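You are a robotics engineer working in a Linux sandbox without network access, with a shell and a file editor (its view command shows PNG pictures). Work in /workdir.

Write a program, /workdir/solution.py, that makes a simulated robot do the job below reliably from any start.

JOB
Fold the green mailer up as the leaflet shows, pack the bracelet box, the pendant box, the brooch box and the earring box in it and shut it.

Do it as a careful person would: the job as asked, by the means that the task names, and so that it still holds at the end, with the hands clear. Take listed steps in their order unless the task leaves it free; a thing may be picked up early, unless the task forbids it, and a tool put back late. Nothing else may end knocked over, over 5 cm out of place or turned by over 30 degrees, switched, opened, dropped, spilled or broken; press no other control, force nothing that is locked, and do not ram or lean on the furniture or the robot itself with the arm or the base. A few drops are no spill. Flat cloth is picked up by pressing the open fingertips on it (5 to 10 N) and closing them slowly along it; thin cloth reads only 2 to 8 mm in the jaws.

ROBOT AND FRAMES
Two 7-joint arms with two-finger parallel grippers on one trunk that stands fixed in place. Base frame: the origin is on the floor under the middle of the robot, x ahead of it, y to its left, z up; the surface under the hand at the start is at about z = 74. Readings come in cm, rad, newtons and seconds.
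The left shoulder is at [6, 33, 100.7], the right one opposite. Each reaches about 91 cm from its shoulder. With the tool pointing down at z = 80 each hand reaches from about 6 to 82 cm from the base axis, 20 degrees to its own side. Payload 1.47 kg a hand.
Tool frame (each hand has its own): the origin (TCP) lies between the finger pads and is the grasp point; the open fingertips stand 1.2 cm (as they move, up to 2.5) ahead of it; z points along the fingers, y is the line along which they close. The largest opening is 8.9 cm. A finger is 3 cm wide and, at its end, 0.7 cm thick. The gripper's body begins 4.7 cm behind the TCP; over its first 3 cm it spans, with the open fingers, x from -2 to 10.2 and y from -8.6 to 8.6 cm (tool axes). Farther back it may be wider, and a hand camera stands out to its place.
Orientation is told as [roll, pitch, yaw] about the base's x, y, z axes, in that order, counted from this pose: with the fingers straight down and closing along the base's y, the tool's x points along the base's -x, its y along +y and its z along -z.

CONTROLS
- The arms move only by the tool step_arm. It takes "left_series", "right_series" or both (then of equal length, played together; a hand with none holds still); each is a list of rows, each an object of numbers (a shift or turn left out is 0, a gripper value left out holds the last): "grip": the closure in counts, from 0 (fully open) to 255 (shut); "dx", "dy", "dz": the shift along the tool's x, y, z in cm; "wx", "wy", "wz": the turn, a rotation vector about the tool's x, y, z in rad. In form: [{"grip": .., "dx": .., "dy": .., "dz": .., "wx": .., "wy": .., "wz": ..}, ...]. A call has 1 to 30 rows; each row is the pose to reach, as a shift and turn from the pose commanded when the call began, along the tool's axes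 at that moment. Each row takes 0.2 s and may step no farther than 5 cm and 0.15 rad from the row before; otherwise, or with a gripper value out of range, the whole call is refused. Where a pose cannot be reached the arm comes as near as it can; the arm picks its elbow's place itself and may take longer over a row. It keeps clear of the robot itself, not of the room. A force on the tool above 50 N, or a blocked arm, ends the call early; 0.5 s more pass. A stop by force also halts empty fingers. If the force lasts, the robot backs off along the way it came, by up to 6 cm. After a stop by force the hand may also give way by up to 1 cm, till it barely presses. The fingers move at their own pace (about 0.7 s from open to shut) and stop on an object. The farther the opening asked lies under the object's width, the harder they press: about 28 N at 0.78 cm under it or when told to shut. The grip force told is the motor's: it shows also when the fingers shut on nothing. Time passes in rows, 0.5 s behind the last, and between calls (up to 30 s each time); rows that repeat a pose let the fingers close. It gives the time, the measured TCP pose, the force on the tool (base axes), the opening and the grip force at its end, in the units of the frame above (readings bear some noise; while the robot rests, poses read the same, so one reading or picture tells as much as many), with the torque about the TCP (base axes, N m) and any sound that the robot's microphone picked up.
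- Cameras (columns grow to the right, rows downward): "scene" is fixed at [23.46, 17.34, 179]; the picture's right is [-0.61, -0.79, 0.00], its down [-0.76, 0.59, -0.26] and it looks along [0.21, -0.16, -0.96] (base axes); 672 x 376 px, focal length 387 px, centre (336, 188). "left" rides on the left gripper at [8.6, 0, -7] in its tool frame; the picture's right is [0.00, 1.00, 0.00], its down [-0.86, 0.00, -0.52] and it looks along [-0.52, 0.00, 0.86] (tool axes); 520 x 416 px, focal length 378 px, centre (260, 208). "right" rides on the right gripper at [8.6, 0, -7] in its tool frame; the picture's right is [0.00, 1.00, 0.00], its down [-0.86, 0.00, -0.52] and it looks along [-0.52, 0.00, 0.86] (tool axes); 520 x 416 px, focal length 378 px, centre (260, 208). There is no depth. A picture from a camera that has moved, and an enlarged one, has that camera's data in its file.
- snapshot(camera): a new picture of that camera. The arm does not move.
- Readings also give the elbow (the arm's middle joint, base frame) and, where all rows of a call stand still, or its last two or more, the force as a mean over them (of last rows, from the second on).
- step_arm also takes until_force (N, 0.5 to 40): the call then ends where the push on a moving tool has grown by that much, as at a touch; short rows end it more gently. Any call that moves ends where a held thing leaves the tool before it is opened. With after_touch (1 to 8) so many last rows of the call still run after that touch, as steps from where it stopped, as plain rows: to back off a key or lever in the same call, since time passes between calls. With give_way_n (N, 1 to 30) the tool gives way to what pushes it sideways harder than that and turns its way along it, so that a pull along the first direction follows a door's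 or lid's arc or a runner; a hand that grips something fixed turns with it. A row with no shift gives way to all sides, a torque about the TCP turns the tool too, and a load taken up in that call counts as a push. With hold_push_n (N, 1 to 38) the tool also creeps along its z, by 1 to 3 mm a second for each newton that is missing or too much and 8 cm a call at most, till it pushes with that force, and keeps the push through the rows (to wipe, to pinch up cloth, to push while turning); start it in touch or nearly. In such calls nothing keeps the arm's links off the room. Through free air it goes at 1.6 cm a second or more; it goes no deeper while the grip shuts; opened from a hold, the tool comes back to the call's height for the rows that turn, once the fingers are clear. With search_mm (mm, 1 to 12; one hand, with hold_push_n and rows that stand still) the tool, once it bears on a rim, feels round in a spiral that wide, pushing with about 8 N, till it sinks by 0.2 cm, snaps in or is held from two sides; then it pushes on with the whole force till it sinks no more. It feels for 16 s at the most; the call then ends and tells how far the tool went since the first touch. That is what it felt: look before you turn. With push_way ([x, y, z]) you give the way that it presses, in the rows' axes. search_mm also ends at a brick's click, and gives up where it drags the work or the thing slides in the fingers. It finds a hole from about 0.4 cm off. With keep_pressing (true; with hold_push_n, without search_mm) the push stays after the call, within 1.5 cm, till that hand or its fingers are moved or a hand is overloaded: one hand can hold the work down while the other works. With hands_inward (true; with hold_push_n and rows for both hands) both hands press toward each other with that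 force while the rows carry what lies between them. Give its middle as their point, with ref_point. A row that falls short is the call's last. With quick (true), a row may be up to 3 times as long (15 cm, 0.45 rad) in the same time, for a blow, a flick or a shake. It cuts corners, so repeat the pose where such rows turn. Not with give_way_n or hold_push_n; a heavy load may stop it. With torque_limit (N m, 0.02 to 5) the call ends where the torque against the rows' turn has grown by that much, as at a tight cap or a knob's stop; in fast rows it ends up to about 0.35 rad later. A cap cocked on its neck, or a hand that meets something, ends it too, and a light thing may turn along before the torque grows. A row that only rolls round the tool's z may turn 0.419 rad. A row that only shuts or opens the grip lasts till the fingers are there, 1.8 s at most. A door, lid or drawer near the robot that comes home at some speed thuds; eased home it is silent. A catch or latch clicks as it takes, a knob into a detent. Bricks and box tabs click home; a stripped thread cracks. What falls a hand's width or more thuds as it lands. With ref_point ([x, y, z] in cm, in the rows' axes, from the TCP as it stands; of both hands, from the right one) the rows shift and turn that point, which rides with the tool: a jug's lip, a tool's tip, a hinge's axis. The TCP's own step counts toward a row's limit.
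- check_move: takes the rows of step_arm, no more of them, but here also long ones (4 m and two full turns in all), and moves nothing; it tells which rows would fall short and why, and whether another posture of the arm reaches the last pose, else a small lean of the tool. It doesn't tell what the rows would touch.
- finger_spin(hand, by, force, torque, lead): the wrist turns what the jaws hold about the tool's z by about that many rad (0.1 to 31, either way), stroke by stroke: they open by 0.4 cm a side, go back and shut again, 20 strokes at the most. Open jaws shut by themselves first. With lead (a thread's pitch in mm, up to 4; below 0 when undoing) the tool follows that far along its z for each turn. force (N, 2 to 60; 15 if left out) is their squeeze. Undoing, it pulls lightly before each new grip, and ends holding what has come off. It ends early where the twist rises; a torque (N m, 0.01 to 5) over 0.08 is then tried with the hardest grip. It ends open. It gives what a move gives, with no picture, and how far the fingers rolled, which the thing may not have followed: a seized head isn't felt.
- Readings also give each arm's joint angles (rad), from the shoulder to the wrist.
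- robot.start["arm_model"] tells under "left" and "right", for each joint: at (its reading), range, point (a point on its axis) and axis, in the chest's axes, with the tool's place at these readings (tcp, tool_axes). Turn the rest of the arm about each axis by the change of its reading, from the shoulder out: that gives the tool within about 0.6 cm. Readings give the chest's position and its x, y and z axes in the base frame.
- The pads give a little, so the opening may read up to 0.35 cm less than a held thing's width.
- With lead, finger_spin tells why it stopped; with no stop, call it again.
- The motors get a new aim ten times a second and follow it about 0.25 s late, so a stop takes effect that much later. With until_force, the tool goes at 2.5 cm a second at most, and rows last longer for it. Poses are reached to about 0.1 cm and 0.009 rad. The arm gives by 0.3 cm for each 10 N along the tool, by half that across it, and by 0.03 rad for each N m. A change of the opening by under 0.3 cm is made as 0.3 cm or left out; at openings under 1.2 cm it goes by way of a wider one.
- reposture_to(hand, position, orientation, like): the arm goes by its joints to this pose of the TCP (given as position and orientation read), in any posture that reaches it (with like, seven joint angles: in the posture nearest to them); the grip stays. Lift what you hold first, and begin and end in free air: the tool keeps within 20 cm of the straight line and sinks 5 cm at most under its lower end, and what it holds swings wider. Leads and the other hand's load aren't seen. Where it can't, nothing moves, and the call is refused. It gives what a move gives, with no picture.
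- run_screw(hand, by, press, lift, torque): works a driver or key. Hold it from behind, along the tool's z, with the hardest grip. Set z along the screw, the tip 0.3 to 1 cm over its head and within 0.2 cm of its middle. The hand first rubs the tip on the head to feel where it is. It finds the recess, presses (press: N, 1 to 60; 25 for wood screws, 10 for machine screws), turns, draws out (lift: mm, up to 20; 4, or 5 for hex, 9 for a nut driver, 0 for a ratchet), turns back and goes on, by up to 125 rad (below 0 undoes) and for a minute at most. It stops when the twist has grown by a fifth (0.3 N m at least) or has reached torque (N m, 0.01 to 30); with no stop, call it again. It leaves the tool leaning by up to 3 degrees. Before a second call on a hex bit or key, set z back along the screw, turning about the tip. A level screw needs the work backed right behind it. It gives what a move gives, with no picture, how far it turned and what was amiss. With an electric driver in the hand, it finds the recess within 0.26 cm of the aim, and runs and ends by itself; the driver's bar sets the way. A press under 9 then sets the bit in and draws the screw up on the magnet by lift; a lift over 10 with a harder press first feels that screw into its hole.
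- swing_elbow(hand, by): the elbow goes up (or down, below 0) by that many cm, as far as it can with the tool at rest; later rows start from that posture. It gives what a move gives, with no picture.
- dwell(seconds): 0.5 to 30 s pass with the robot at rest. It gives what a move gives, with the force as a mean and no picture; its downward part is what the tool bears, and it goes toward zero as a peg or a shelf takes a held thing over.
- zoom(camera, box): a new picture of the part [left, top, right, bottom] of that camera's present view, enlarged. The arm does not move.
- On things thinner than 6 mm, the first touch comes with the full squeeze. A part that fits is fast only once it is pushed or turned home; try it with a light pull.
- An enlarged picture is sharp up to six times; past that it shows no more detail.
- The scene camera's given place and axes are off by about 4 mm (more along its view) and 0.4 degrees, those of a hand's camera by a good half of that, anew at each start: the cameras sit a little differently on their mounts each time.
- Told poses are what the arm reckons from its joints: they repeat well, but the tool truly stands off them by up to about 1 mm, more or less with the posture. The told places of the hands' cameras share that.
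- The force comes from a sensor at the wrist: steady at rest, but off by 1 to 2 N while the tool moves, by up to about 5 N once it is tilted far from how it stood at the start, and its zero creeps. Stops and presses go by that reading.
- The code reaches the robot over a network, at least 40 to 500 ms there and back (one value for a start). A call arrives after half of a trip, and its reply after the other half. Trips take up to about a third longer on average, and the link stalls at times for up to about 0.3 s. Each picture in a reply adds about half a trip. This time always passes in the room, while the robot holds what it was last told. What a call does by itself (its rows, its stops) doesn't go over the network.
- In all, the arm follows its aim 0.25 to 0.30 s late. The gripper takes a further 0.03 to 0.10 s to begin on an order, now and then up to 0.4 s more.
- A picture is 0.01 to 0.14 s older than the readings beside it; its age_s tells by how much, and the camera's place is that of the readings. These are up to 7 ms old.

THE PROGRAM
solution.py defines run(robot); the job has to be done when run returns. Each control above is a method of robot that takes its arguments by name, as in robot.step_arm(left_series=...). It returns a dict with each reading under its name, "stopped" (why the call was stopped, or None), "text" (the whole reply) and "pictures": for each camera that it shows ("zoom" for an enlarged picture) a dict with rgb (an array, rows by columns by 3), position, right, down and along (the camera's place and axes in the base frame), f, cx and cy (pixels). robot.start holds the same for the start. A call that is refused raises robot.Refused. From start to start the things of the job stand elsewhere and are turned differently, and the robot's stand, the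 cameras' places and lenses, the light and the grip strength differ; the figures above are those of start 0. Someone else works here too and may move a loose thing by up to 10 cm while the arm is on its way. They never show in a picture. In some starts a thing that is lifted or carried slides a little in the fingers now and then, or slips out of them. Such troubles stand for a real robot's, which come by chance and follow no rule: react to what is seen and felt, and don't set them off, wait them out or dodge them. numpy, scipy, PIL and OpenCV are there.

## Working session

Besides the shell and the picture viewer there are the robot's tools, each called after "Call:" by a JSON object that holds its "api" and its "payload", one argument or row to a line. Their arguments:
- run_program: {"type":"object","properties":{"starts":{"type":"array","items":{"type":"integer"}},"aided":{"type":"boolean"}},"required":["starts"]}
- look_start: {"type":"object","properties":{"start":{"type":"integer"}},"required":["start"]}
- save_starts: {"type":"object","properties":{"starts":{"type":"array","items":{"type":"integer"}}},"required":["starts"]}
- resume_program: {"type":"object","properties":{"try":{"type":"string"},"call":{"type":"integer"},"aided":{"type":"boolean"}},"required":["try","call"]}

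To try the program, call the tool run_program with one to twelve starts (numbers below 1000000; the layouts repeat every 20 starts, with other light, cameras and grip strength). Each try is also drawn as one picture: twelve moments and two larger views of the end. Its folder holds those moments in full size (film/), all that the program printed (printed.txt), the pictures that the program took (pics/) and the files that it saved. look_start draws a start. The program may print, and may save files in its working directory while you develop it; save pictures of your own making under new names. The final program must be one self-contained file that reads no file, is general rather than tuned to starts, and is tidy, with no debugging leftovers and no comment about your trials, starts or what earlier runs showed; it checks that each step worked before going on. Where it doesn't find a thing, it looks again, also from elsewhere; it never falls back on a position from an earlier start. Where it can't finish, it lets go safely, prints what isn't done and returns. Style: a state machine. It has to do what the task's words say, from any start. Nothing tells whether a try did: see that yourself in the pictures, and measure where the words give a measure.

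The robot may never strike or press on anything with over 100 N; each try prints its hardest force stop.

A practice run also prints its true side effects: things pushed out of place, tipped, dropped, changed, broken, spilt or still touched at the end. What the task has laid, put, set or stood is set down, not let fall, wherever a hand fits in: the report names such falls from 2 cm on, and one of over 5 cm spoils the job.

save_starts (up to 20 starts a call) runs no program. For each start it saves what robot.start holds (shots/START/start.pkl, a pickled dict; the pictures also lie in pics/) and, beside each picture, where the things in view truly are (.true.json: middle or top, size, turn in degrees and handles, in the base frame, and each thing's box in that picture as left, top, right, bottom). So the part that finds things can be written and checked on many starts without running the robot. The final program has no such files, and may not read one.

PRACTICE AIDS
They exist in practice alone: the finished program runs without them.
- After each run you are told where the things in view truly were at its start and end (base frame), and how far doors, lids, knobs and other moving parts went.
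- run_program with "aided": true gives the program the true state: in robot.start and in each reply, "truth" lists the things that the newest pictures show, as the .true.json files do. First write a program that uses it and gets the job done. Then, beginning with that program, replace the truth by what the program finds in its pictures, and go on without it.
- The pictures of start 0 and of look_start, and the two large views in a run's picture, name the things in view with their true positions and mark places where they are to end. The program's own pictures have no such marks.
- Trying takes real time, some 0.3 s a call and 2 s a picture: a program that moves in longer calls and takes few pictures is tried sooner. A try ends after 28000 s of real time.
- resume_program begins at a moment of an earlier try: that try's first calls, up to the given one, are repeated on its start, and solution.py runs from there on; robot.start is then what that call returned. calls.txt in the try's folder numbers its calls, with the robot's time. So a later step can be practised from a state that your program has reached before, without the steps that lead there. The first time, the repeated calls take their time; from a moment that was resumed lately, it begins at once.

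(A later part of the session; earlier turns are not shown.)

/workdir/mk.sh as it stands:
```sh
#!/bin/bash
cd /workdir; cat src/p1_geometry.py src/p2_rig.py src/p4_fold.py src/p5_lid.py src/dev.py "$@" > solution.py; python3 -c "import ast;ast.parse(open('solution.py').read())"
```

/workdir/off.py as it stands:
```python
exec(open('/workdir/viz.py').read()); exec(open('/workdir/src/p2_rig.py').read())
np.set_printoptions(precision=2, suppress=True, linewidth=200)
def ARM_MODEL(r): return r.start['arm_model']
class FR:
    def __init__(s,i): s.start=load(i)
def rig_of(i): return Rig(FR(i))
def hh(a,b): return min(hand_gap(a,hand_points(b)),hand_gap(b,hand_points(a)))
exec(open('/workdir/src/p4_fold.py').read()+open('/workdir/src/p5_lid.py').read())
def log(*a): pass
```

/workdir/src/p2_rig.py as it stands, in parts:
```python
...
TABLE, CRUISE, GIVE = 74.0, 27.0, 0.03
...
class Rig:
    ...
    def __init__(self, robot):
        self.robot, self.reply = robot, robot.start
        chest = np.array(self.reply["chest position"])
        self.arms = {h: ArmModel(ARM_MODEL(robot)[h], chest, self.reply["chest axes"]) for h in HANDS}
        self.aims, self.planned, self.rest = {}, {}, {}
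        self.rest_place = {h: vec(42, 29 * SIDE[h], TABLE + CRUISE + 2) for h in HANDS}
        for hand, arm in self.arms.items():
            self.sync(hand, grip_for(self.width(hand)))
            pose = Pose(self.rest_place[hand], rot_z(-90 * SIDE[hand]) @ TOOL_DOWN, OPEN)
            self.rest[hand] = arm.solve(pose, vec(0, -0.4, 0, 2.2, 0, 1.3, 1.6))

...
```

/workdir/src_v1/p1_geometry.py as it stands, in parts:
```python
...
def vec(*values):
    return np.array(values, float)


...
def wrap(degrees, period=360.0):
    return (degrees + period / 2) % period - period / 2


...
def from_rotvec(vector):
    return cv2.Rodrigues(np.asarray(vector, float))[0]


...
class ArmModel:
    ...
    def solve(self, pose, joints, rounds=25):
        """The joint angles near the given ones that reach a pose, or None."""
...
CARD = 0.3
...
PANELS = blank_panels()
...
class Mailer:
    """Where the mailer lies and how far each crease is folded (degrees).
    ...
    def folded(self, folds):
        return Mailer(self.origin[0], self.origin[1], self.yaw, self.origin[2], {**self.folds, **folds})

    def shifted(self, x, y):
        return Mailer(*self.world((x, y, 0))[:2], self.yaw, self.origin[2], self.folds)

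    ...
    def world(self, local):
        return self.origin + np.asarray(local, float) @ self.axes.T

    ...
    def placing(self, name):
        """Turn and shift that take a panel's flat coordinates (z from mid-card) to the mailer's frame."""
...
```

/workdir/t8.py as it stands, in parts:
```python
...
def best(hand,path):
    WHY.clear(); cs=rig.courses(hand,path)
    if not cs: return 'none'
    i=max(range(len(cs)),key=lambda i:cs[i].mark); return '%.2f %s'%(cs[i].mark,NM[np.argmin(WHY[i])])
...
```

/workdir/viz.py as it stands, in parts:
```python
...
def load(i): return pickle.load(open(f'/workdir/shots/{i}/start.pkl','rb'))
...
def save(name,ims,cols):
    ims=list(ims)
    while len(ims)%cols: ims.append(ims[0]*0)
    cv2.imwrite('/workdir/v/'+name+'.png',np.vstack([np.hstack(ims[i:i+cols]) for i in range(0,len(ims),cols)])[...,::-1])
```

```bash
cd /workdir && cat > src/p3_sight.py <<'E'


# ----------------------------------------------------------------------------- seeing

# Colours are told as log(red / green), log(blue / green) and log(green), each less that of the table's wood.
NEUTRAL = vec(-0.13, 0.28)
LENS_PRIOR = {"scene": np.repeat((0.4, 0.007), 3), "left": np.repeat((0.22, 0.004), 3), "right": np.repeat((0.22, 0.004), 3)}


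class Camera:
    """What is learnt about one camera: its error of place and aim, and how it shows wood."""

    def __init__(self):
        self.error, self.wood = np.zeros(6), None


class View:
    """One picture, with the means to tell where a point falls in it."""

    def __init__(self, name, camera, picture):
        self.name, self.camera = name, camera
        self.place = np.array(picture["position"], float)
        self.axes = np.column_stack([picture[k] for k in ("right", "down", "along")])
        self.f, self.centre = float(picture["f"]), vec(picture["cx"], picture["cy"]) - 0.5
        light = np.log(cv2.GaussianBlur(np.asarray(picture["rgb"], np.float32), (0, 0), 0.7) + 6)
        colours = np.dstack([light[..., 0] - light[..., 1], light[..., 2] - light[..., 1], light[..., 1]])
        self.colours = (colours - self.wood_in(colours)).astype(np.float32)
        red, blue = self.colours[..., 0], self.colours[..., 1]
        self.green = np.clip((-red - 0.45 * np.maximum(blue, 0) - 0.04) / 0.36, 0, 1)
        grey = (np.linalg.norm(self.colours[..., :2] - NEUTRAL, axis=2) < 0.1).astype(np.uint8)
        grey = cv2.dilate(cv2.morphologyEx(grey, cv2.MORPH_OPEN, np.ones((5, 5))), np.ones((5, 5)))
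        self.trust = (1 - 0.75 * grey).astype(np.float32)
        self.levels = {}

    def wood_in(self, colours):
        known = self.camera.wood
        guess, reach = (vec(0.15, -0.3), 0.13) if known is None else (known[:2], 0.05)
        for _ in range(3):
            wood = colours[(np.abs(colours[..., :2] - guess) < reach).all(2) & (colours[..., 2] > 4.2)]
            if len(wood) < 3000:
                return vec(*guess, 5.0) if known is None else known
            guess, reach = np.median(wood[:, :2], 0), 0.06
        self.camera.wood = vec(*guess, np.median(wood[:, 2]))
        return self.camera.wood

    def eye(self):
        return self.place + self.axes @ self.camera.error[:3]

    def project(self, points):
        local = (points - self.eye()) @ self.axes @ from_rotvec(self.camera.error[3:])
        return self.centre + self.f * local[..., :2] / np.maximum(local[..., 2:], 1.0)

    def sample(self, image, points):
        """The image's values at points of the room; NaN outside the picture."""
        pixels = self.project(points).astype(np.float32)
        return cv2.remap(image, pixels, None, cv2.INTER_LINEAR, borderValue=(math.nan,) * 3)

    def shrunk(self, image, shrink):
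        size = (self.green.shape[1] // shrink, self.green.shape[0] // shrink)
        return cv2.GaussianBlur(cv2.resize(image, size, interpolation=cv2.INTER_AREA), (0, 0), 1.0)

    def misfit(self, sheets, shrink):
        """The mailer's green as it would look, less the green that is seen."""
        if shrink not in self.levels:
            self.levels[shrink] = self.shrunk(self.green, shrink), self.shrunk(self.trust, shrink)
        green, trust = self.levels[shrink]
        canvas, eye = np.zeros(2 * np.array(green.shape), np.uint8), self.eye()
        scale = vec(*canvas.shape[::-1]) / self.green.shape[::-1]
        for rim, normal, cuts in sheets:
            lift = normal * math.copysign(CARD / 2, (eye - rim[0]) @ normal)
            pixels = (self.project(np.array([rim, rim + lift, rim - lift])) + 0.5) * scale - 0.5
            middle, near, far = np.round(pixels * 16).astype(np.int32)
            cv2.fillPoly(canvas, [middle], 255, cv2.LINE_AA, 4)
            for i in cuts:
                cv2.fillConvexPoly(canvas, np.array([near[i - 1], near[i], far[i], far[i - 1]]), 0, cv2.LINE_AA, 4)
            cv2.fillPoly(canvas, [near], 255, cv2.LINE_AA, 4)
        return ((self.shrunk(canvas.astype(np.float32) / 255, shrink) - green) * trust).ravel()


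def cut_edges(name):
    """Which edges of a panel (numbered by their second corner) are cut, not creased."""
    rim = np.array(PANELS[name][3])
    creases = [(point, axis) for key, (parent, point, axis, _) in PANELS.items() if name in (key, parent)]
    on = [np.abs((rim - point) @ axis[::-1]) < 0.1 for point, axis in creases]
    return [i for i in range(len(rim)) if not any(line[i - 1] and line[i] for line in on)]


CUTS = {name: cut_edges(name) for name in PANELS}


def sheets_of(mailer):
    """The panels in the room, in the order in which a camera above sees them cover one another."""
    sheets = []
    for name, (_, _, _, outline) in PANELS.items():
        turn, shift = mailer.placing(name)
        sheets.append((mailer.world(np.array(outline) @ turn[:, :2].T + shift), mailer.axes @ turn[:, 2], CUTS[name]))
    return sorted(sheets, key=lambda sheet: sheet[0][:, 2].max() + sheet[0][:, 2].min())


def misfit_of(mailer, views, shrink=4):
    sheets = sheets_of(mailer)
    return sum(float(np.square(view.misfit(sheets, shrink)).sum()) for view in views)


def fit_mailer(mailer, views, creases=(), cameras=(), shrinks=(4, 2, 1)):
    """Fits the mailer's place, the angles of some creases and the errors of some cameras to the green in the views."""
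    lenses = {view.name: view.camera for view in views if view.name in cameras}
    own = 3 + len(creases)
    first = np.concatenate([(*mailer.origin[:2], mailer.yaw), [mailer.folds[c] for c in creases], np.zeros(6 * len(lenses))])
    values = np.concatenate([first[:own], *[lens.error for lens in lenses.values()]])
    spread = np.concatenate([(30, 30, 60), [25] * len(creases), *[LENS_PRIOR[name] for name in lenses]])
    steps = np.concatenate([(0.06, 0.06, 0.25), [1.0] * len(creases), *[np.repeat((0.06, 0.0015), 3)] * len(lenses)])

    def made(values):
        for k, lens in enumerate(lenses.values()):
            lens.error = values[own + 6 * k:own + 6 * k + 6]
        return Mailer(*values[:3], mailer.origin[2], {**mailer.folds, **dict(zip(creases, values[3:own]))})

    for shrink in shrinks:
        for _ in range(8):
            normal, slope = np.diag(spread ** -2.0), (values - first) / spread ** 2
            nudged = [sheets_of(made(values + nudge)) for nudge in np.diag(steps * shrink)[:own]]
            for view in views:
                sheets = sheets_of(made(values))
                misfit = view.misfit(sheets, shrink)
                rows = {k: view.misfit(other, shrink) for k, other in enumerate(nudged)}
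                if view.name in lenses:
                    for k in own + 6 * list(lenses).index(view.name) + np.arange(6):
                        made(values + np.diag(steps * shrink)[k])
                        rows[k] = view.misfit(sheets, shrink)
                used = list(rows)
                change = np.array([(rows[k] - misfit) / np.float32(steps[k] * shrink) for k in used])
                normal[np.ix_(used, used)] += change @ change.T
                slope[used] += change @ misfit
            move = -np.linalg.solve(normal, slope)
            values = values + move
            if np.abs(move / steps).max() < 0.3 * shrink:
                break
    return made(values)


def search_creases(mailer, views, creases):
    """Tries each crease all the way round and keeps the angle that looks best."""
    for crease in creases:
        angles = [mailer.folds[crease], *range(0, 136, 15)]
        mailer = min((mailer.folded({crease: a}) for a in angles), key=lambda m: misfit_of(m, views))
    return mailer


def search_place(mailer, views):
    """Walks the mailer in ever smaller steps toward where it looks best."""
    least = misfit_of(mailer, views, 8)
    for step in (6, 3, 1.5):
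        while True:
            (x, y, table), yaw = mailer.origin, mailer.yaw
            others = [Mailer(x + dx, y + dy, yaw + turn, table, mailer.folds)
                      for dx, dy, turn in np.vstack([np.eye(3), -np.eye(3)]) * (step, step, 3 * step)]
            misfits = [misfit_of(other, views, 8) for other in others]
            if min(misfits) >= least:
                break
            least, mailer = min(misfits), others[int(np.argmin(misfits))]
    return mailer


class TableMap:
    """The table from above, in cells of half a centimetre."""

    PITCH, CORNER, SHAPE = 0.5, vec(10, -65), (170, 250)

    def __init__(self):
        self.cells = self.CORNER + self.PITCH * np.stack(np.indices(self.SHAPE), -1)
        self.wood = np.zeros(self.SHAPE, bool)

    def points(self, height):
        return np.dstack([self.cells, np.full(self.SHAPE, TABLE + height)])

    def note(self, view):
        """Marks where a view shows bare wood."""
        off = np.abs(view.sample(view.colours, self.points(0)) - (0, 0, -0.1)) / (0.06, 0.09, 0.55)
        self.wood |= ndimage.binary_opening(np.linalg.norm(off, axis=2) < 1)

    def find_blank(self, views):
        """The flat mailer, about where the largest patch of green lies; or None."""
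        green = np.nan_to_num([view.sample(view.green, self.points(CARD)) for view in views]).max(0) > 0.5
        patches, count = ndimage.label(ndimage.binary_closing(ndimage.binary_opening(green, iterations=2), iterations=2))
        sizes = np.bincount(patches.ravel(), minlength=2)[1:] * self.PITCH ** 2
        if sizes.max() < 600:
            return None
        middle = self.cells[patches == 1 + sizes.argmax()].mean(0)
        return min((Mailer(*middle, yaw, TABLE).shifted(-5.7, 0) for yaw in range(-180, 180, 10)), key=lambda m: misfit_of(m, views, 8))
E
sed -i 's#src/p2_rig.py src/p4_fold.py#src/p2_rig.py src/p3_sight.py src/p4_fold.py#' mk.sh
sed -i "s#^exec(open('/workdir/src/p4_fold.py')#exec(open('/workdir/src/p3_sight.py').read())\n&#" off.py
cat > t9.py <<'E'
exec(open('/workdir/off.py').read())
import time
ims=[]
for s in (0,4,10,15,21,37):
    D=pickle.load(open(f'data/s{s}.pkl','rb')); t0=time.time()
    C={n:Camera() for n in LENS_PRIOR}
    V=[View(d['cam'],C[d['cam']],d['pic']) for d in D['shots'] if d['tag'] in('rest','survey')]
    tm=TableMap(); m=tm.find_blank(V); t=D['truth']['green mailer']; tr=vec(*t['centre'][:2],wrap(t['yaw']+90))
    e=lambda m: vec(*m.origin[:2],m.yaw)-tr
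    m1=fit_mailer(m,V,shrinks=(8,4,2)); t1=time.time(); m2=fit_mailer(m1,V,cameras=C,shrinks=(2,1)); t2=time.time()
    print(s,e(m),e(m1),e(m2),'%.1fs %.1fs'%(t1-t0,t2-t1),[e(fit_mailer(m2,[v],shrinks=(1,)))-e(m2) for v in V[:3]])
    print('    ',*[np.r_[c.error[:3],np.degrees(c.error[3:])] for c in C.values()])
    for v in V: tm.note(v)
    ims.append(cv2.resize(np.dstack([tm.wood[::-1,::-1]*255]*3).astype('u1'),(520,416),interpolation=cv2.INTER_NEAREST))
    if s in(4,37):
      for v in V[1:3]:
        r=v.misfit(sheets_of(m2),1).reshape(v.green.shape); ims.append(np.dstack([np.clip(128+r*127,0,255)]*3).astype('u1'))
save('a',[cv2.resize(i,None,fx=.7,fy=.7,interpolation=cv2.INTER_AREA) for i in ims],4)
E
python3 t9.py
```

```text
0 [ 0.13  0.27 -4.  ] [ 0.   -0.06  0.74] [-0.01  0.05  0.48] 0.7s 2.3s [array([ 0.03,  0.03, -0.09]), array([ 0.03, -0.04, -0.07]), array([0.02, 0.08, 0.03])]
     [-0.38  0.62 -0.89  0.54 -0.03  0.17] [-0.25  0.28 -0.06  0.12  0.41 -0.01] [-0.02  0.82 -0.54  0.57  0.24  0.08]
4 [ 0.14  0.16 -2.  ] [-0.05 -0.04 -0.16] [-0.12  0.    0.04] 0.7s 2.1s [array([ 0.02,  0.02, -0.01]), array([ 0.03, -0.08, -0.  ]), array([-0.01,  0.03, -0.01])]
     [-0.97  0.06 -1.07 -0.1   0.44 -0.11] [-0.29  0.09  0.04  0.08  0.19  0.24] [-0.36  0.56 -0.54  0.49  0.23 -0.28]
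10 [ 11.37  -8.1  136.  ] [  7.71  -9.15 137.34] [  8.31  -9.41 136.84] 0.8s 2.1s [array([ 0.33,  0.25, -0.64]), array([0.36, 0.29, 1.04]), array([-0.33,  0.07,  0.71])]
     [-2.82  2.12 -0.54  1.26  2.07 -0.52] [-0.91  4.37 -2.27  5.12  2.55 -1.66] [-1.14  3.38 -1.89  4.32  1.51 -0.61]
15 [-0.01  0.16 -4.  ] [ 0.11 -0.14 -0.34] [ 0.18 -0.05 -0.39] 0.7s 2.4s [array([0.01, 0.02, 0.05]), array([ 0.08, -0.03,  0.3 ]), array([ 0.12,  0.02, -0.34])]
     [-0.27  0.9  -1.39  0.41 -0.11 -0.22] [-0.21  0.65  0.16  0.46  0.39 -0.3 ] [-0.11  0.51 -0.49  0.26  0.31  0.06]
21 [ 0.02  0.13 -2.  ] [ 0.17  0.16 -0.4 ] [ 0.2   0.17 -0.46] 0.6s 2.2s [array([ 0.03,  0.03, -0.05]), array([-0.01, -0.03,  0.02]), array([ 0.06,  0.05, -0.06])]
     [-0.86  0.94 -0.9   0.71  0.4  -0.03] [-0.08  0.62 -0.17  0.59 -0.04 -0.01] [-0.41  0.65 -0.44  0.83  0.45  0.49]
37 [ 0.52  0.3  -3.  ] [ 0.17 -0.02 -0.27] [ 0.09  0.11 -0.39] 0.6s 2.3s [array([-0.  , -0.  , -0.07]), array([-0.05, -0.06, -0.07]), array([ 0.04,  0.06, -0.09])]
     [-0.53  0.64 -0.89  0.45  0.65 -0.06] [-0.62  0.25  0.16  0.26  0.86 -0.03] [ 0.19  0.68  0.11  0.47  0.2  -0.16]
```

View /workdir/v/a.png

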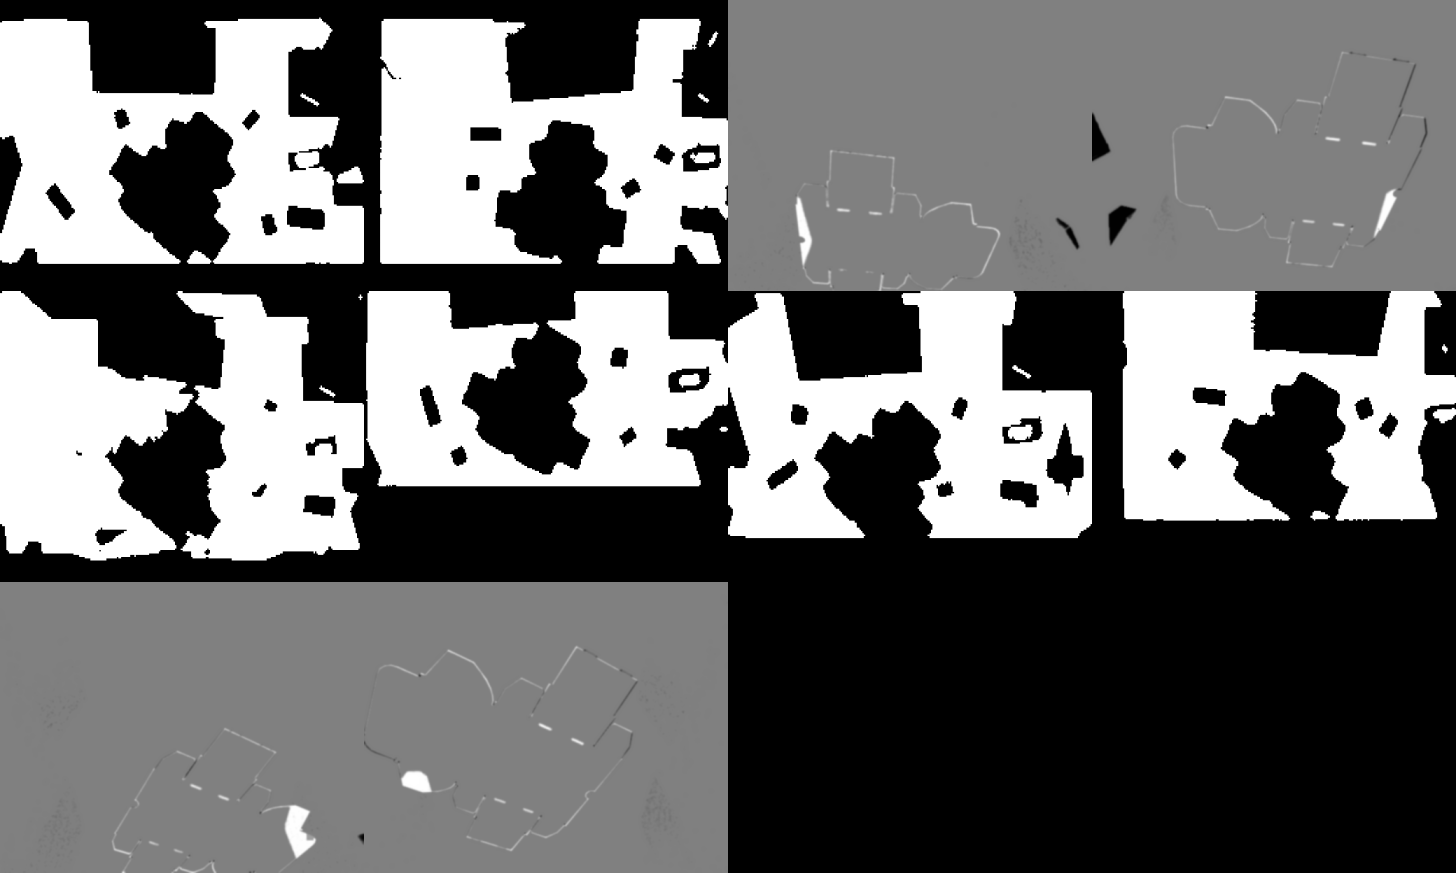

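```bash
cd /workdir && ls -la src && wc -l src/*.py
```

```text
total 132
drwxr-xr-x  2 agent agent  4096 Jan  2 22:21 .
drwxr-xr-x 10 agent agent  4096 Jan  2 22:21 ..
-rw-r--r--  1 agent agent  4941 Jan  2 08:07 dev.py
-rw-r--r--  1 agent agent   657 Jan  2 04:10 e1.py
-rw-r--r--  1 agent agent  1605 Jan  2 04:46 e2.py
-rw-r--r--  1 agent agent  2673 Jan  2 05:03 e3.py
-rw-r--r--  1 agent agent  1214 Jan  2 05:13 e4.py
-rw-r--r--  1 agent agent   706 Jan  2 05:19 e5.py
-rw-r--r--  1 agent agent   375 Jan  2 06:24 e6.py
-rw-r--r--  1 agent agent    72 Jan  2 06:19 e7.py
-rw-r--r--  1 agent agent   245 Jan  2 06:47 e8.py
-rw-r--r--  1 agent agent  1358 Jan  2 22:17 e9.py
-rw-r--r--  1 agent agent  5414 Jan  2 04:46 lib0.py
-rw-r--r--  1 agent agent 16653 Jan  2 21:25 p1_geometry.py
-rw-r--r--  1 agent agent  9471 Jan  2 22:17 p2_rig.py
-rw-r--r--  1 agent agent  9623 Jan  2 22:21 p3_sight.py
-rw-r--r--  1 agent agent 18767 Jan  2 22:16 p4_fold.py
-rw-r--r--  1 agent agent  5419 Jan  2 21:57 p5_lid.py
   55 src/dev.py
   13 src/e1.py
   22 src/e2.py
   41 src/e3.py
   17 src/e4.py
   14 src/e5.py
    8 src/e6.py
    2 src/e7.py
    5 src/e8.py
   23 src/e9.py
  111 src/lib0.py
  401 src/p1_geometry.py
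  191 src/p2_rig.py
  190 src/p3_sight.py
  325 src/p4_fold.py
   95 src/p5_lid.py
 1513 total
```

```bash
cd /workdir && cat src/p1_geometry.py
```

```text
import collections
import itertools
import math
import re

import cv2
import numpy as np
from scipy import ndimage
from scipy.optimize import least_squares
from scipy.spatial.transform import Rotation

# ----------------------------------------------------------------------------- geometry

HANDS = ("left", "right")
SIDE = {"left": 1, "right": -1}
HAND = {1: "left", -1: "right"}
TOOL_DOWN = np.diag([-1.0, 1.0, -1.0])
UP = np.array([0.0, 0.0, 1.0])


def vec(*values):
    return np.array(values, float)


def unit(v):
    return v / np.linalg.norm(v)


def sin(degrees):
    return math.sin(math.radians(degrees))


def cos(degrees):
    return math.cos(math.radians(degrees))


def wrap(degrees, period=360.0):
    return (degrees + period / 2) % period - period / 2


def turn_about(axis, radians):
    x, y, z = axis
    k = np.array([[0, -z, y], [z, 0, -x], [-y, x, 0]])
    return np.eye(3) + math.sin(radians) * k + (1 - math.cos(radians)) * k @ k


def rot_x(degrees):
    return turn_about((1, 0, 0), math.radians(degrees))


def rot_y(degrees):
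    return turn_about((0, 1, 0), math.radians(degrees))


def rot_z(degrees):
    return turn_about((0, 0, 1), math.radians(degrees))


def rotvec(matrix):
    return cv2.Rodrigues(np.ascontiguousarray(matrix))[0].ravel()


def from_rotvec(vector):
    return cv2.Rodrigues(np.asarray(vector, float))[0]


class Pose:
    """A place of the TCP, the tool's axes, and the grip in counts."""

    def __init__(self, p, axes, grip):
        self.p, self.axes, self.grip = np.asarray(p, float), axes, grip

    def moved(self, shift):
        return Pose(self.p + shift, self.axes, self.grip)

    def with_grip(self, grip):
        return Pose(self.p, self.axes, grip)

    def point(self, local):
        return self.p + self.axes @ local

    def towards(self, other, part):
        turn = from_rotvec(rotvec(self.axes.T @ other.axes) * part)
        return Pose(self.p + (other.p - self.p) * part, self.axes @ turn, other.grip)

    def upright(self):
        """The tool's axes after the least turn that points it straight down."""
        axis = np.cross(self.axes[:, 2], -UP)
        length = np.linalg.norm(axis)
        return self.axes if length < 1e-6 else turn_about(axis / length, math.atan2(length, -self.axes[2, 2])) @ self.axes

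    def gap(self, other):
        return np.linalg.norm(other.p - self.p), np.linalg.norm(rotvec(self.axes.T @ other.axes))


def in_steps(path, step, turn):
    """A path of poses with further ones put in between."""
    poses = [path[0]]
    for a, b in zip(path, path[1:]):
        count = max(1, math.ceil(max(np.array(a.gap(b)) / (step, turn))))
        poses += [a.towards(b, (k + 1) / count) for k in range(count)]
    return poses


# ----------------------------------------------------------------------------- the gripper

OPEN, SHUT = 0, 255
LINK, LINK_OPEN, LINK_SWING = 5.5, math.radians(40.15), 0.85


def link_angle(grip):
    return LINK_OPEN - LINK_SWING * grip / SHUT


def opening(grip):
    return max(0.0, 2 * (0.9 + LINK * math.sin(link_angle(grip))))


def grip_for(width):
    angle = math.asin((min(max(width, 0.0), 8.89) / 2 - 0.9) / LINK)
    return min(SHUT, max(OPEN, (LINK_OPEN - angle) / LINK_SWING * SHUT))


def tip_ahead(grip):
    return LINK * math.cos(link_angle(grip)) - 3.0


def pad_edge(grip, finger):
    """The end of one pad in the tool frame; finger 0 is the middle between the two."""
    return vec(0, finger * opening(grip) / 2, tip_ahead(grip))


def bar(a, b, half_x, half_across):
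    """A box from a to b, both (y, z) in the tool frame."""
    a, b = vec(0, *a), vec(0, *b)
    along = unit(b - a)
    axes = np.column_stack([vec(1, 0, 0), np.cross(along, vec(1, 0, 0)), along])
    return (a + b) / 2, axes, vec(half_x, half_across, np.linalg.norm(b - a) / 2)


class HandShape:
    """The gripper, its camera and the arm's last link as boxes in the tool frame."""

    _made = {}

    @classmethod
    def at(cls, grip):
        key = int(round(grip / 5))
        if key not in cls._made:
            cls._made[key] = cls(key * 5)
        return cls._made[key]

    def __init__(self, grip):
        pad, tip, swing = opening(grip) / 2, tip_ahead(grip), link_angle(grip) + 0.454
        knee = 3.5 + 4.9 * math.sin(swing), -9.1 + 4.9 * math.cos(swing)
        fingers, rest = [], []
        for s in (1, -1):
            fingers += [bar((s * (pad + 0.35), tip - 4), (s * (pad + 0.35), tip), 1.6, 0.35),
                        bar((s * (pad + 1.0), tip - 4.6), (s * (pad + 1.0), tip - 0.8), 0.8, 0.3)]
            rest += [bar((s * (pad + 0.7), tip - 4.2), (s * (pad + 2.9), tip - 6.4), 1.5, 0.65),
                     bar((s * 2.0, -7.6), (s * (pad + 1.3), tip - 4.3), 1.5, 0.7),
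                     bar((s * (pad + 2.6), tip - 6.1), (s * knee[0], knee[1]), 0.8, 0.7),
                     bar((s * 3.5, -9.1), (s * (knee[0] + 0.3), knee[1] + 0.2), 0.8, 0.8)]
        rest += [bar((0, -7.5), (0, -4.7), 2.4, 5.0), bar((0, -11), (0, -7.5), 3.1, 5.0),
                 (vec(-4.4, 0, -9.7), np.eye(3), vec(1.2, 1.6, 1.9)),
                 (vec(9.4, 0, -8.3), rot_y(-31), vec(1.6, 1.6, 1.6)),
                 (vec(6.0, 0, -11.3), rot_y(-31), vec(3.5, 0.7, 0.7))]
        for angle in (0, 45):
            rest += [(vec(0, 0, -13.5), rot_z(angle), vec(3.4, 3.4, 2.5)),
                     (vec(0, 0, -22.5), rot_z(angle), vec(3.5, 3.5, 6.5))]
        boxes = fingers + rest
        self.fingers = len(fingers)
        self.centres, self.axes, self.halves = (np.array(part) for part in zip(*boxes))
        self.outline = []
        for centre, axes, half in boxes:
            ticks = [np.linspace(-h, h, int(h / 1.1) + 2) for h in half]
            grid = np.stack(np.meshgrid(*ticks), -1).reshape(-1, 3)
            self.outline.append(centre + grid[(np.abs(grid) > half - 1e-6).any(1)] @ axes.T)
        self.finger_points = np.vstack(self.outline[:self.fingers])
        self.body_points = np.vstack(self.outline[self.fingers:])
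        self.points = np.vstack(self.outline)

    def distances(self, local):
        """How far each point lies from each box (rows: boxes)."""
        over = np.abs((local[None] - self.centres[:, None]) @ self.axes) - self.halves[:, None]
        return np.linalg.norm(np.maximum(over, 0), axis=2) + np.minimum(over.max(2), 0)


def hand_gap(pose, points, fingers=True):
    """The least distance between a hand and some points."""
    shape = HandShape.at(pose.grip)
    local = (points - pose.p) @ pose.axes
    local = local[(np.abs(local[:, 1]) < 13) & (local[:, 0] > -9) & (local[:, 0] < 16) & (local[:, 2] < 7)]
    if not len(local):
        return 4.0
    return min(4.0, shape.distances(local)[0 if fingers else shape.fingers:].min())


def hand_points(pose, fingers=True):
    shape = HandShape.at(pose.grip)
    return pose.p + (shape.points if fingers else shape.body_points) @ pose.axes.T


# ----------------------------------------------------------------------------- the arms

class ArmModel:
    """Kinematics of one arm, from the joint axes that the robot tells."""

    def __init__(self, told, chest, chest_axes):
        turn = np.array(chest_axes, float).T
        self.home = np.array(told["at"])
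        self.low, self.high = np.array(told["range"]).T
        self.points = np.array(told["point"]) @ turn.T + chest
        self.axes = np.array([unit(turn @ a) for a in told["axis"]])
        self.tcp = turn @ told["tcp"] + chest
        self.tool = Rotation.from_matrix(turn @ np.array(told["tool_axes"]).T).as_matrix()
        self.skews = np.array([[[0, -z, y], [z, 0, -x], [-y, x, 0]] for x, y, z in self.axes])
        self.squares = self.skews @ self.skews

    def forward(self, joints):
        """The TCP, the tool's axes, and each joint's point and axis."""
        change = (joints - self.home)[:, None, None]
        turns = np.eye(3) + np.sin(change) * self.skews + (1 - np.cos(change)) * self.squares
        turn, shift = np.eye(3), np.zeros(3)
        points, axes = np.empty((7, 3)), np.empty((7, 3))
        for i in range(7):
            points[i], axes[i] = turn @ self.points[i] + shift, turn @ self.axes[i]
            turn = turn @ turns[i]
            shift = points[i] - turn @ self.points[i]
        return turn @ self.tcp + shift, turn @ self.tool, points, axes

    def seeds(self, pose, joints):
        """Postures to start a search from: the arm swung toward the pose, the wrist rolled either way."""
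        joints = joints.copy()
        there, here = pose.point(vec(0, 0, -25)) - self.points[1], self.forward(joints)[0] - self.points[1]
        joints[0] += (math.atan2(there[1], there[0]) - math.atan2(here[1], here[0])) * self.axes[0, 2]
        _, tool, _, axes = self.forward(joints)
        turn = tool.T @ pose.axes
        roll = joints[6] + math.atan2(turn[1, 0] - turn[0, 1], turn[0, 0] + turn[1, 1]) * (axes[6] @ tool[:, 2])
        rolls = [r for r in roll + 2 * math.pi * np.arange(-1, 2) if abs(r) < 3.9]
        return [np.append(joints[:6], np.clip(r, self.low[6] + 0.1, self.high[6] - 0.1)) for r in rolls]

    def solve(self, pose, joints, rounds=25):
        """The joint angles near the given ones that reach a pose, or None."""
        joints = np.array(joints, float)
        for _ in range(rounds):
            tcp, tool, points, axes = self.forward(joints)
            miss = np.concatenate([(pose.p - tcp) / 25, rotvec(pose.axes @ tool.T)])
            if np.abs(miss).max() < 2e-3:
                return joints
            jacobian = np.vstack([np.cross(axes, tcp - points).T / 25, axes.T])
            stuck = (joints <= self.low + 0.061) | (joints >= self.high - 0.061)
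            jacobian[:, stuck & (np.sign(jacobian.T @ miss) == np.sign(joints - (self.low + self.high) / 2))] = 0
            step = jacobian.T @ np.linalg.solve(jacobian @ jacobian.T + 1e-3 * np.eye(6), miss)
            joints = np.clip(joints + step * min(1.0, 0.5 / np.abs(step).max(initial=1e-9)),
                             self.low + 0.06, self.high - 0.06)
        return None

    def swivels(self, pose, joints):
        """The postures that reach the same pose with the elbow swung to either side."""
        found = [joints]
        for way in (1, -1):
            now, last = joints, None
            for _ in range(7):
                tcp, _, points, axes = self.forward(now)
                idle = np.linalg.svd(np.vstack([np.cross(axes, tcp - points).T / 25, axes.T]))[2][-1]
                last = idle * (way if last is None else np.sign(idle @ last))
                now = self.solve(pose, np.clip(now + 0.4 * last, self.low, self.high))
                if now is None:
                    break
                found.append(now)
        return found

    def follow(self, poses, joints):
        """The joint angles along poses, as the robot would pick them; or None."""
        found = []
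        for pose in poses:
            joints = self.solve(pose, joints)
            if joints is None:
                return None
            found.append(joints)
        return np.array(found)

    def balls(self, joints):
        """Centres of spheres (see BALL_RADII) that cover the arm, then the hand."""
        tcp, tool, points, axes = self.forward(joints)
        shoulder, elbow, wrist = points[1], points[3], points[5]
        centres = [shoulder - UP * 22, shoulder - UP * 11, shoulder, (shoulder + points[2]) / 2, points[2]]
        centres += [elbow + (wrist - elbow) * t for t in (0, 0.2, 0.4, 0.6, 0.8)]
        centres += [wrist - axes[5] * 4, wrist + axes[5] * 4] + [tcp - tool[:, 2] * back for back in (29, 23, 17)]
        return np.vstack([centres, tcp + HAND_BALLS @ tool.T])


ARM_BALLS = 15
HAND_BALLS = np.array([(9.4, 0, -8.5), (5, 0, -11), (0, 0, -10), (0, 5.5, -6.5), (0, -5.5, -6.5)])
BALL_RADII = np.array([6.5] * 5 + [6.5, 6.5, 6.0, 6.5, 6.5] + [4.5] * 2 + [4.5, 4.2, 4.0] + [3.5, 2.5, 5.0, 3.0, 3.0])


# ----------------------------------------------------------------------------- the mailer

CARD = 0.3
WALL_X, WALL_Y, WALL_H = 5.65, 9.83, 5.9
LID, LID_HINGE = 10.96, 6.04


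def mirrored(half):
    return half + [(x, -y) for x, y in reversed(half)]


def blank_panels():
    """Each panel's parent, a point of its crease, the crease's axis and its outline when flat."""
    notch = [(-10.49 - 1.08 * (1 - cos(a)), 1.08 * sin(a)) for a in (15, 45, 70, 90)]
    ear = [(5.95, 9.49), (5.95, 14.2), (6.4, 14.72), (9.7, 14.72), (11.1, 12.2), (11.3, 9.49)]
    wing = [(11.8, 8.72), (11.95, 9.6), (12.3, 10.3), (12.95, 11.2), (14.0, 12.2), (16.45, 13.72),
            (20.05, 13.72), (21.95, 8.72)]
    tuck = [(22.5, 8.24)] + [(25.57 + 2.3 * sin(a), 5.94 + 2.3 * cos(a)) for a in (0, 22, 45, 68, 90)]
    panels = {
        "base": (None, (0, 0), (0, 1), mirrored([(-WALL_X, WALL_Y), (WALL_X, WALL_Y)])),
        "front": ("base", (-WALL_X, 0), (0, 1), mirrored(notch + [(-11.57, 9.55), (-WALL_X, 9.55)])),
        "back": ("base", (WALL_X, 0), (0, -1), mirrored([(WALL_X, 9.55), (11.54, 9.55)])),
        "lid": ("back", (11.54, 0), (0, -1), mirrored([(11.54, 8.77), (22.5, 8.77)])),
        "tuck": ("lid", (22.5, 0), (0, -1), mirrored(tuck)),
    }
    for s in (1, -1):
        for name, parent, crease, outline in (
                ("front ear", "front", 9.49, [(-x, y) for x, y in ear]),
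                ("back ear", "back", 9.49, ear),
                ("wing", "lid", 8.72, wing),
                ("outer", "base", WALL_Y, [(-5.8, WALL_Y), (-5.8, 15.73), (5.8, 15.73), (5.8, WALL_Y)]),
                ("top", ("outer", s), 15.73, [(-5.35, 15.73), (-5.35, 16.4), (5.35, 16.4), (5.35, 15.73)]),
                ("inner", ("top", s), 16.4, [(-5.33, 16.4), (-5.07, 22.1), (5.07, 22.1), (5.33, 16.4)])):
            panels[name, s] = (parent, (0, s * crease), (s, 0), [(x, s * y) for x, y in outline])
    return panels


PANELS = blank_panels()


def panel_grid(outline, pitch=0.9):
    """Points all over a flat panel, its rim included."""
    rim = np.array(outline, float)
    points = [a + (b - a) * t for a, b in zip(rim, np.roll(rim, -1, 0))
              for t in np.arange(0, 1, pitch / max(np.linalg.norm(b - a), pitch))]
    contour = rim.astype(np.float32)
    points += [(x, y) for x in np.arange(rim[:, 0].min(), rim[:, 0].max(), 1.3 * pitch)
               for y in np.arange(rim[:, 1].min(), rim[:, 1].max(), 1.3 * pitch)
               if cv2.pointPolygonTest(contour, (x, y), True) > 0.3]
    return np.column_stack([np.array(points), np.zeros(len(points))])


PANEL_GRIDS = {name: panel_grid(panel[3]) for name, panel in PANELS.items()}


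class Mailer:
    """Where the mailer lies and how far each crease is folded (degrees).

    Its own frame: x from the base's middle toward the lid, y to the left, z up from the table.
    """

    def __init__(self, x, y, yaw, table, folds=None):
        self.origin, self.yaw = vec(x, y, table), yaw
        self.axes = rot_z(yaw)
        self.folds = dict.fromkeys(PANELS, 0.0)
        self.folds.update(folds or {})

    def folded(self, folds):
        return Mailer(self.origin[0], self.origin[1], self.yaw, self.origin[2], {**self.folds, **folds})

    def shifted(self, x, y):
        return Mailer(*self.world((x, y, 0))[:2], self.yaw, self.origin[2], self.folds)

    def towards(self, other, part):
        x, y, table = self.origin + (other.origin - self.origin) * part
        return Mailer(x, y, self.yaw + (other.yaw - self.yaw) * part, table, self.folds)

    def world(self, local):
        return self.origin + np.asarray(local, float) @ self.axes.T

    def local(self, world):
        return (np.asarray(world, float) - self.origin) @ self.axes

    def placing(self, name):
        """Turn and shift that take a panel's flat coordinates (z from mid-card) to the mailer's frame."""
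        parent, point, axis, _ = PANELS[name]
        if parent is None:
            return np.eye(3), UP * CARD / 2
        turn, shift = self.placing(parent)
        own, point = turn_about((*axis, 0), math.radians(self.folds[name])), vec(*point, 0)
        return turn @ own, shift + turn @ (point - own @ point)

    def on(self, name, flat):
        turn, shift = self.placing(name)
        return np.asarray(flat, float) @ turn.T + shift

    def points(self, without=()):
        return self.world(np.vstack([self.on(n, PANEL_GRIDS[n]) for n in PANELS if n not in without]))

    def pose(self, place, turn, grip, feature=None):
        """The hand, turned from straight down, with a point of it (its tip) at a place in this frame."""
        axes = self.axes @ turn @ TOOL_DOWN
        return Pose(self.world(place) - axes @ (pad_edge(grip, 0) if feature is None else feature), axes, grip)
```

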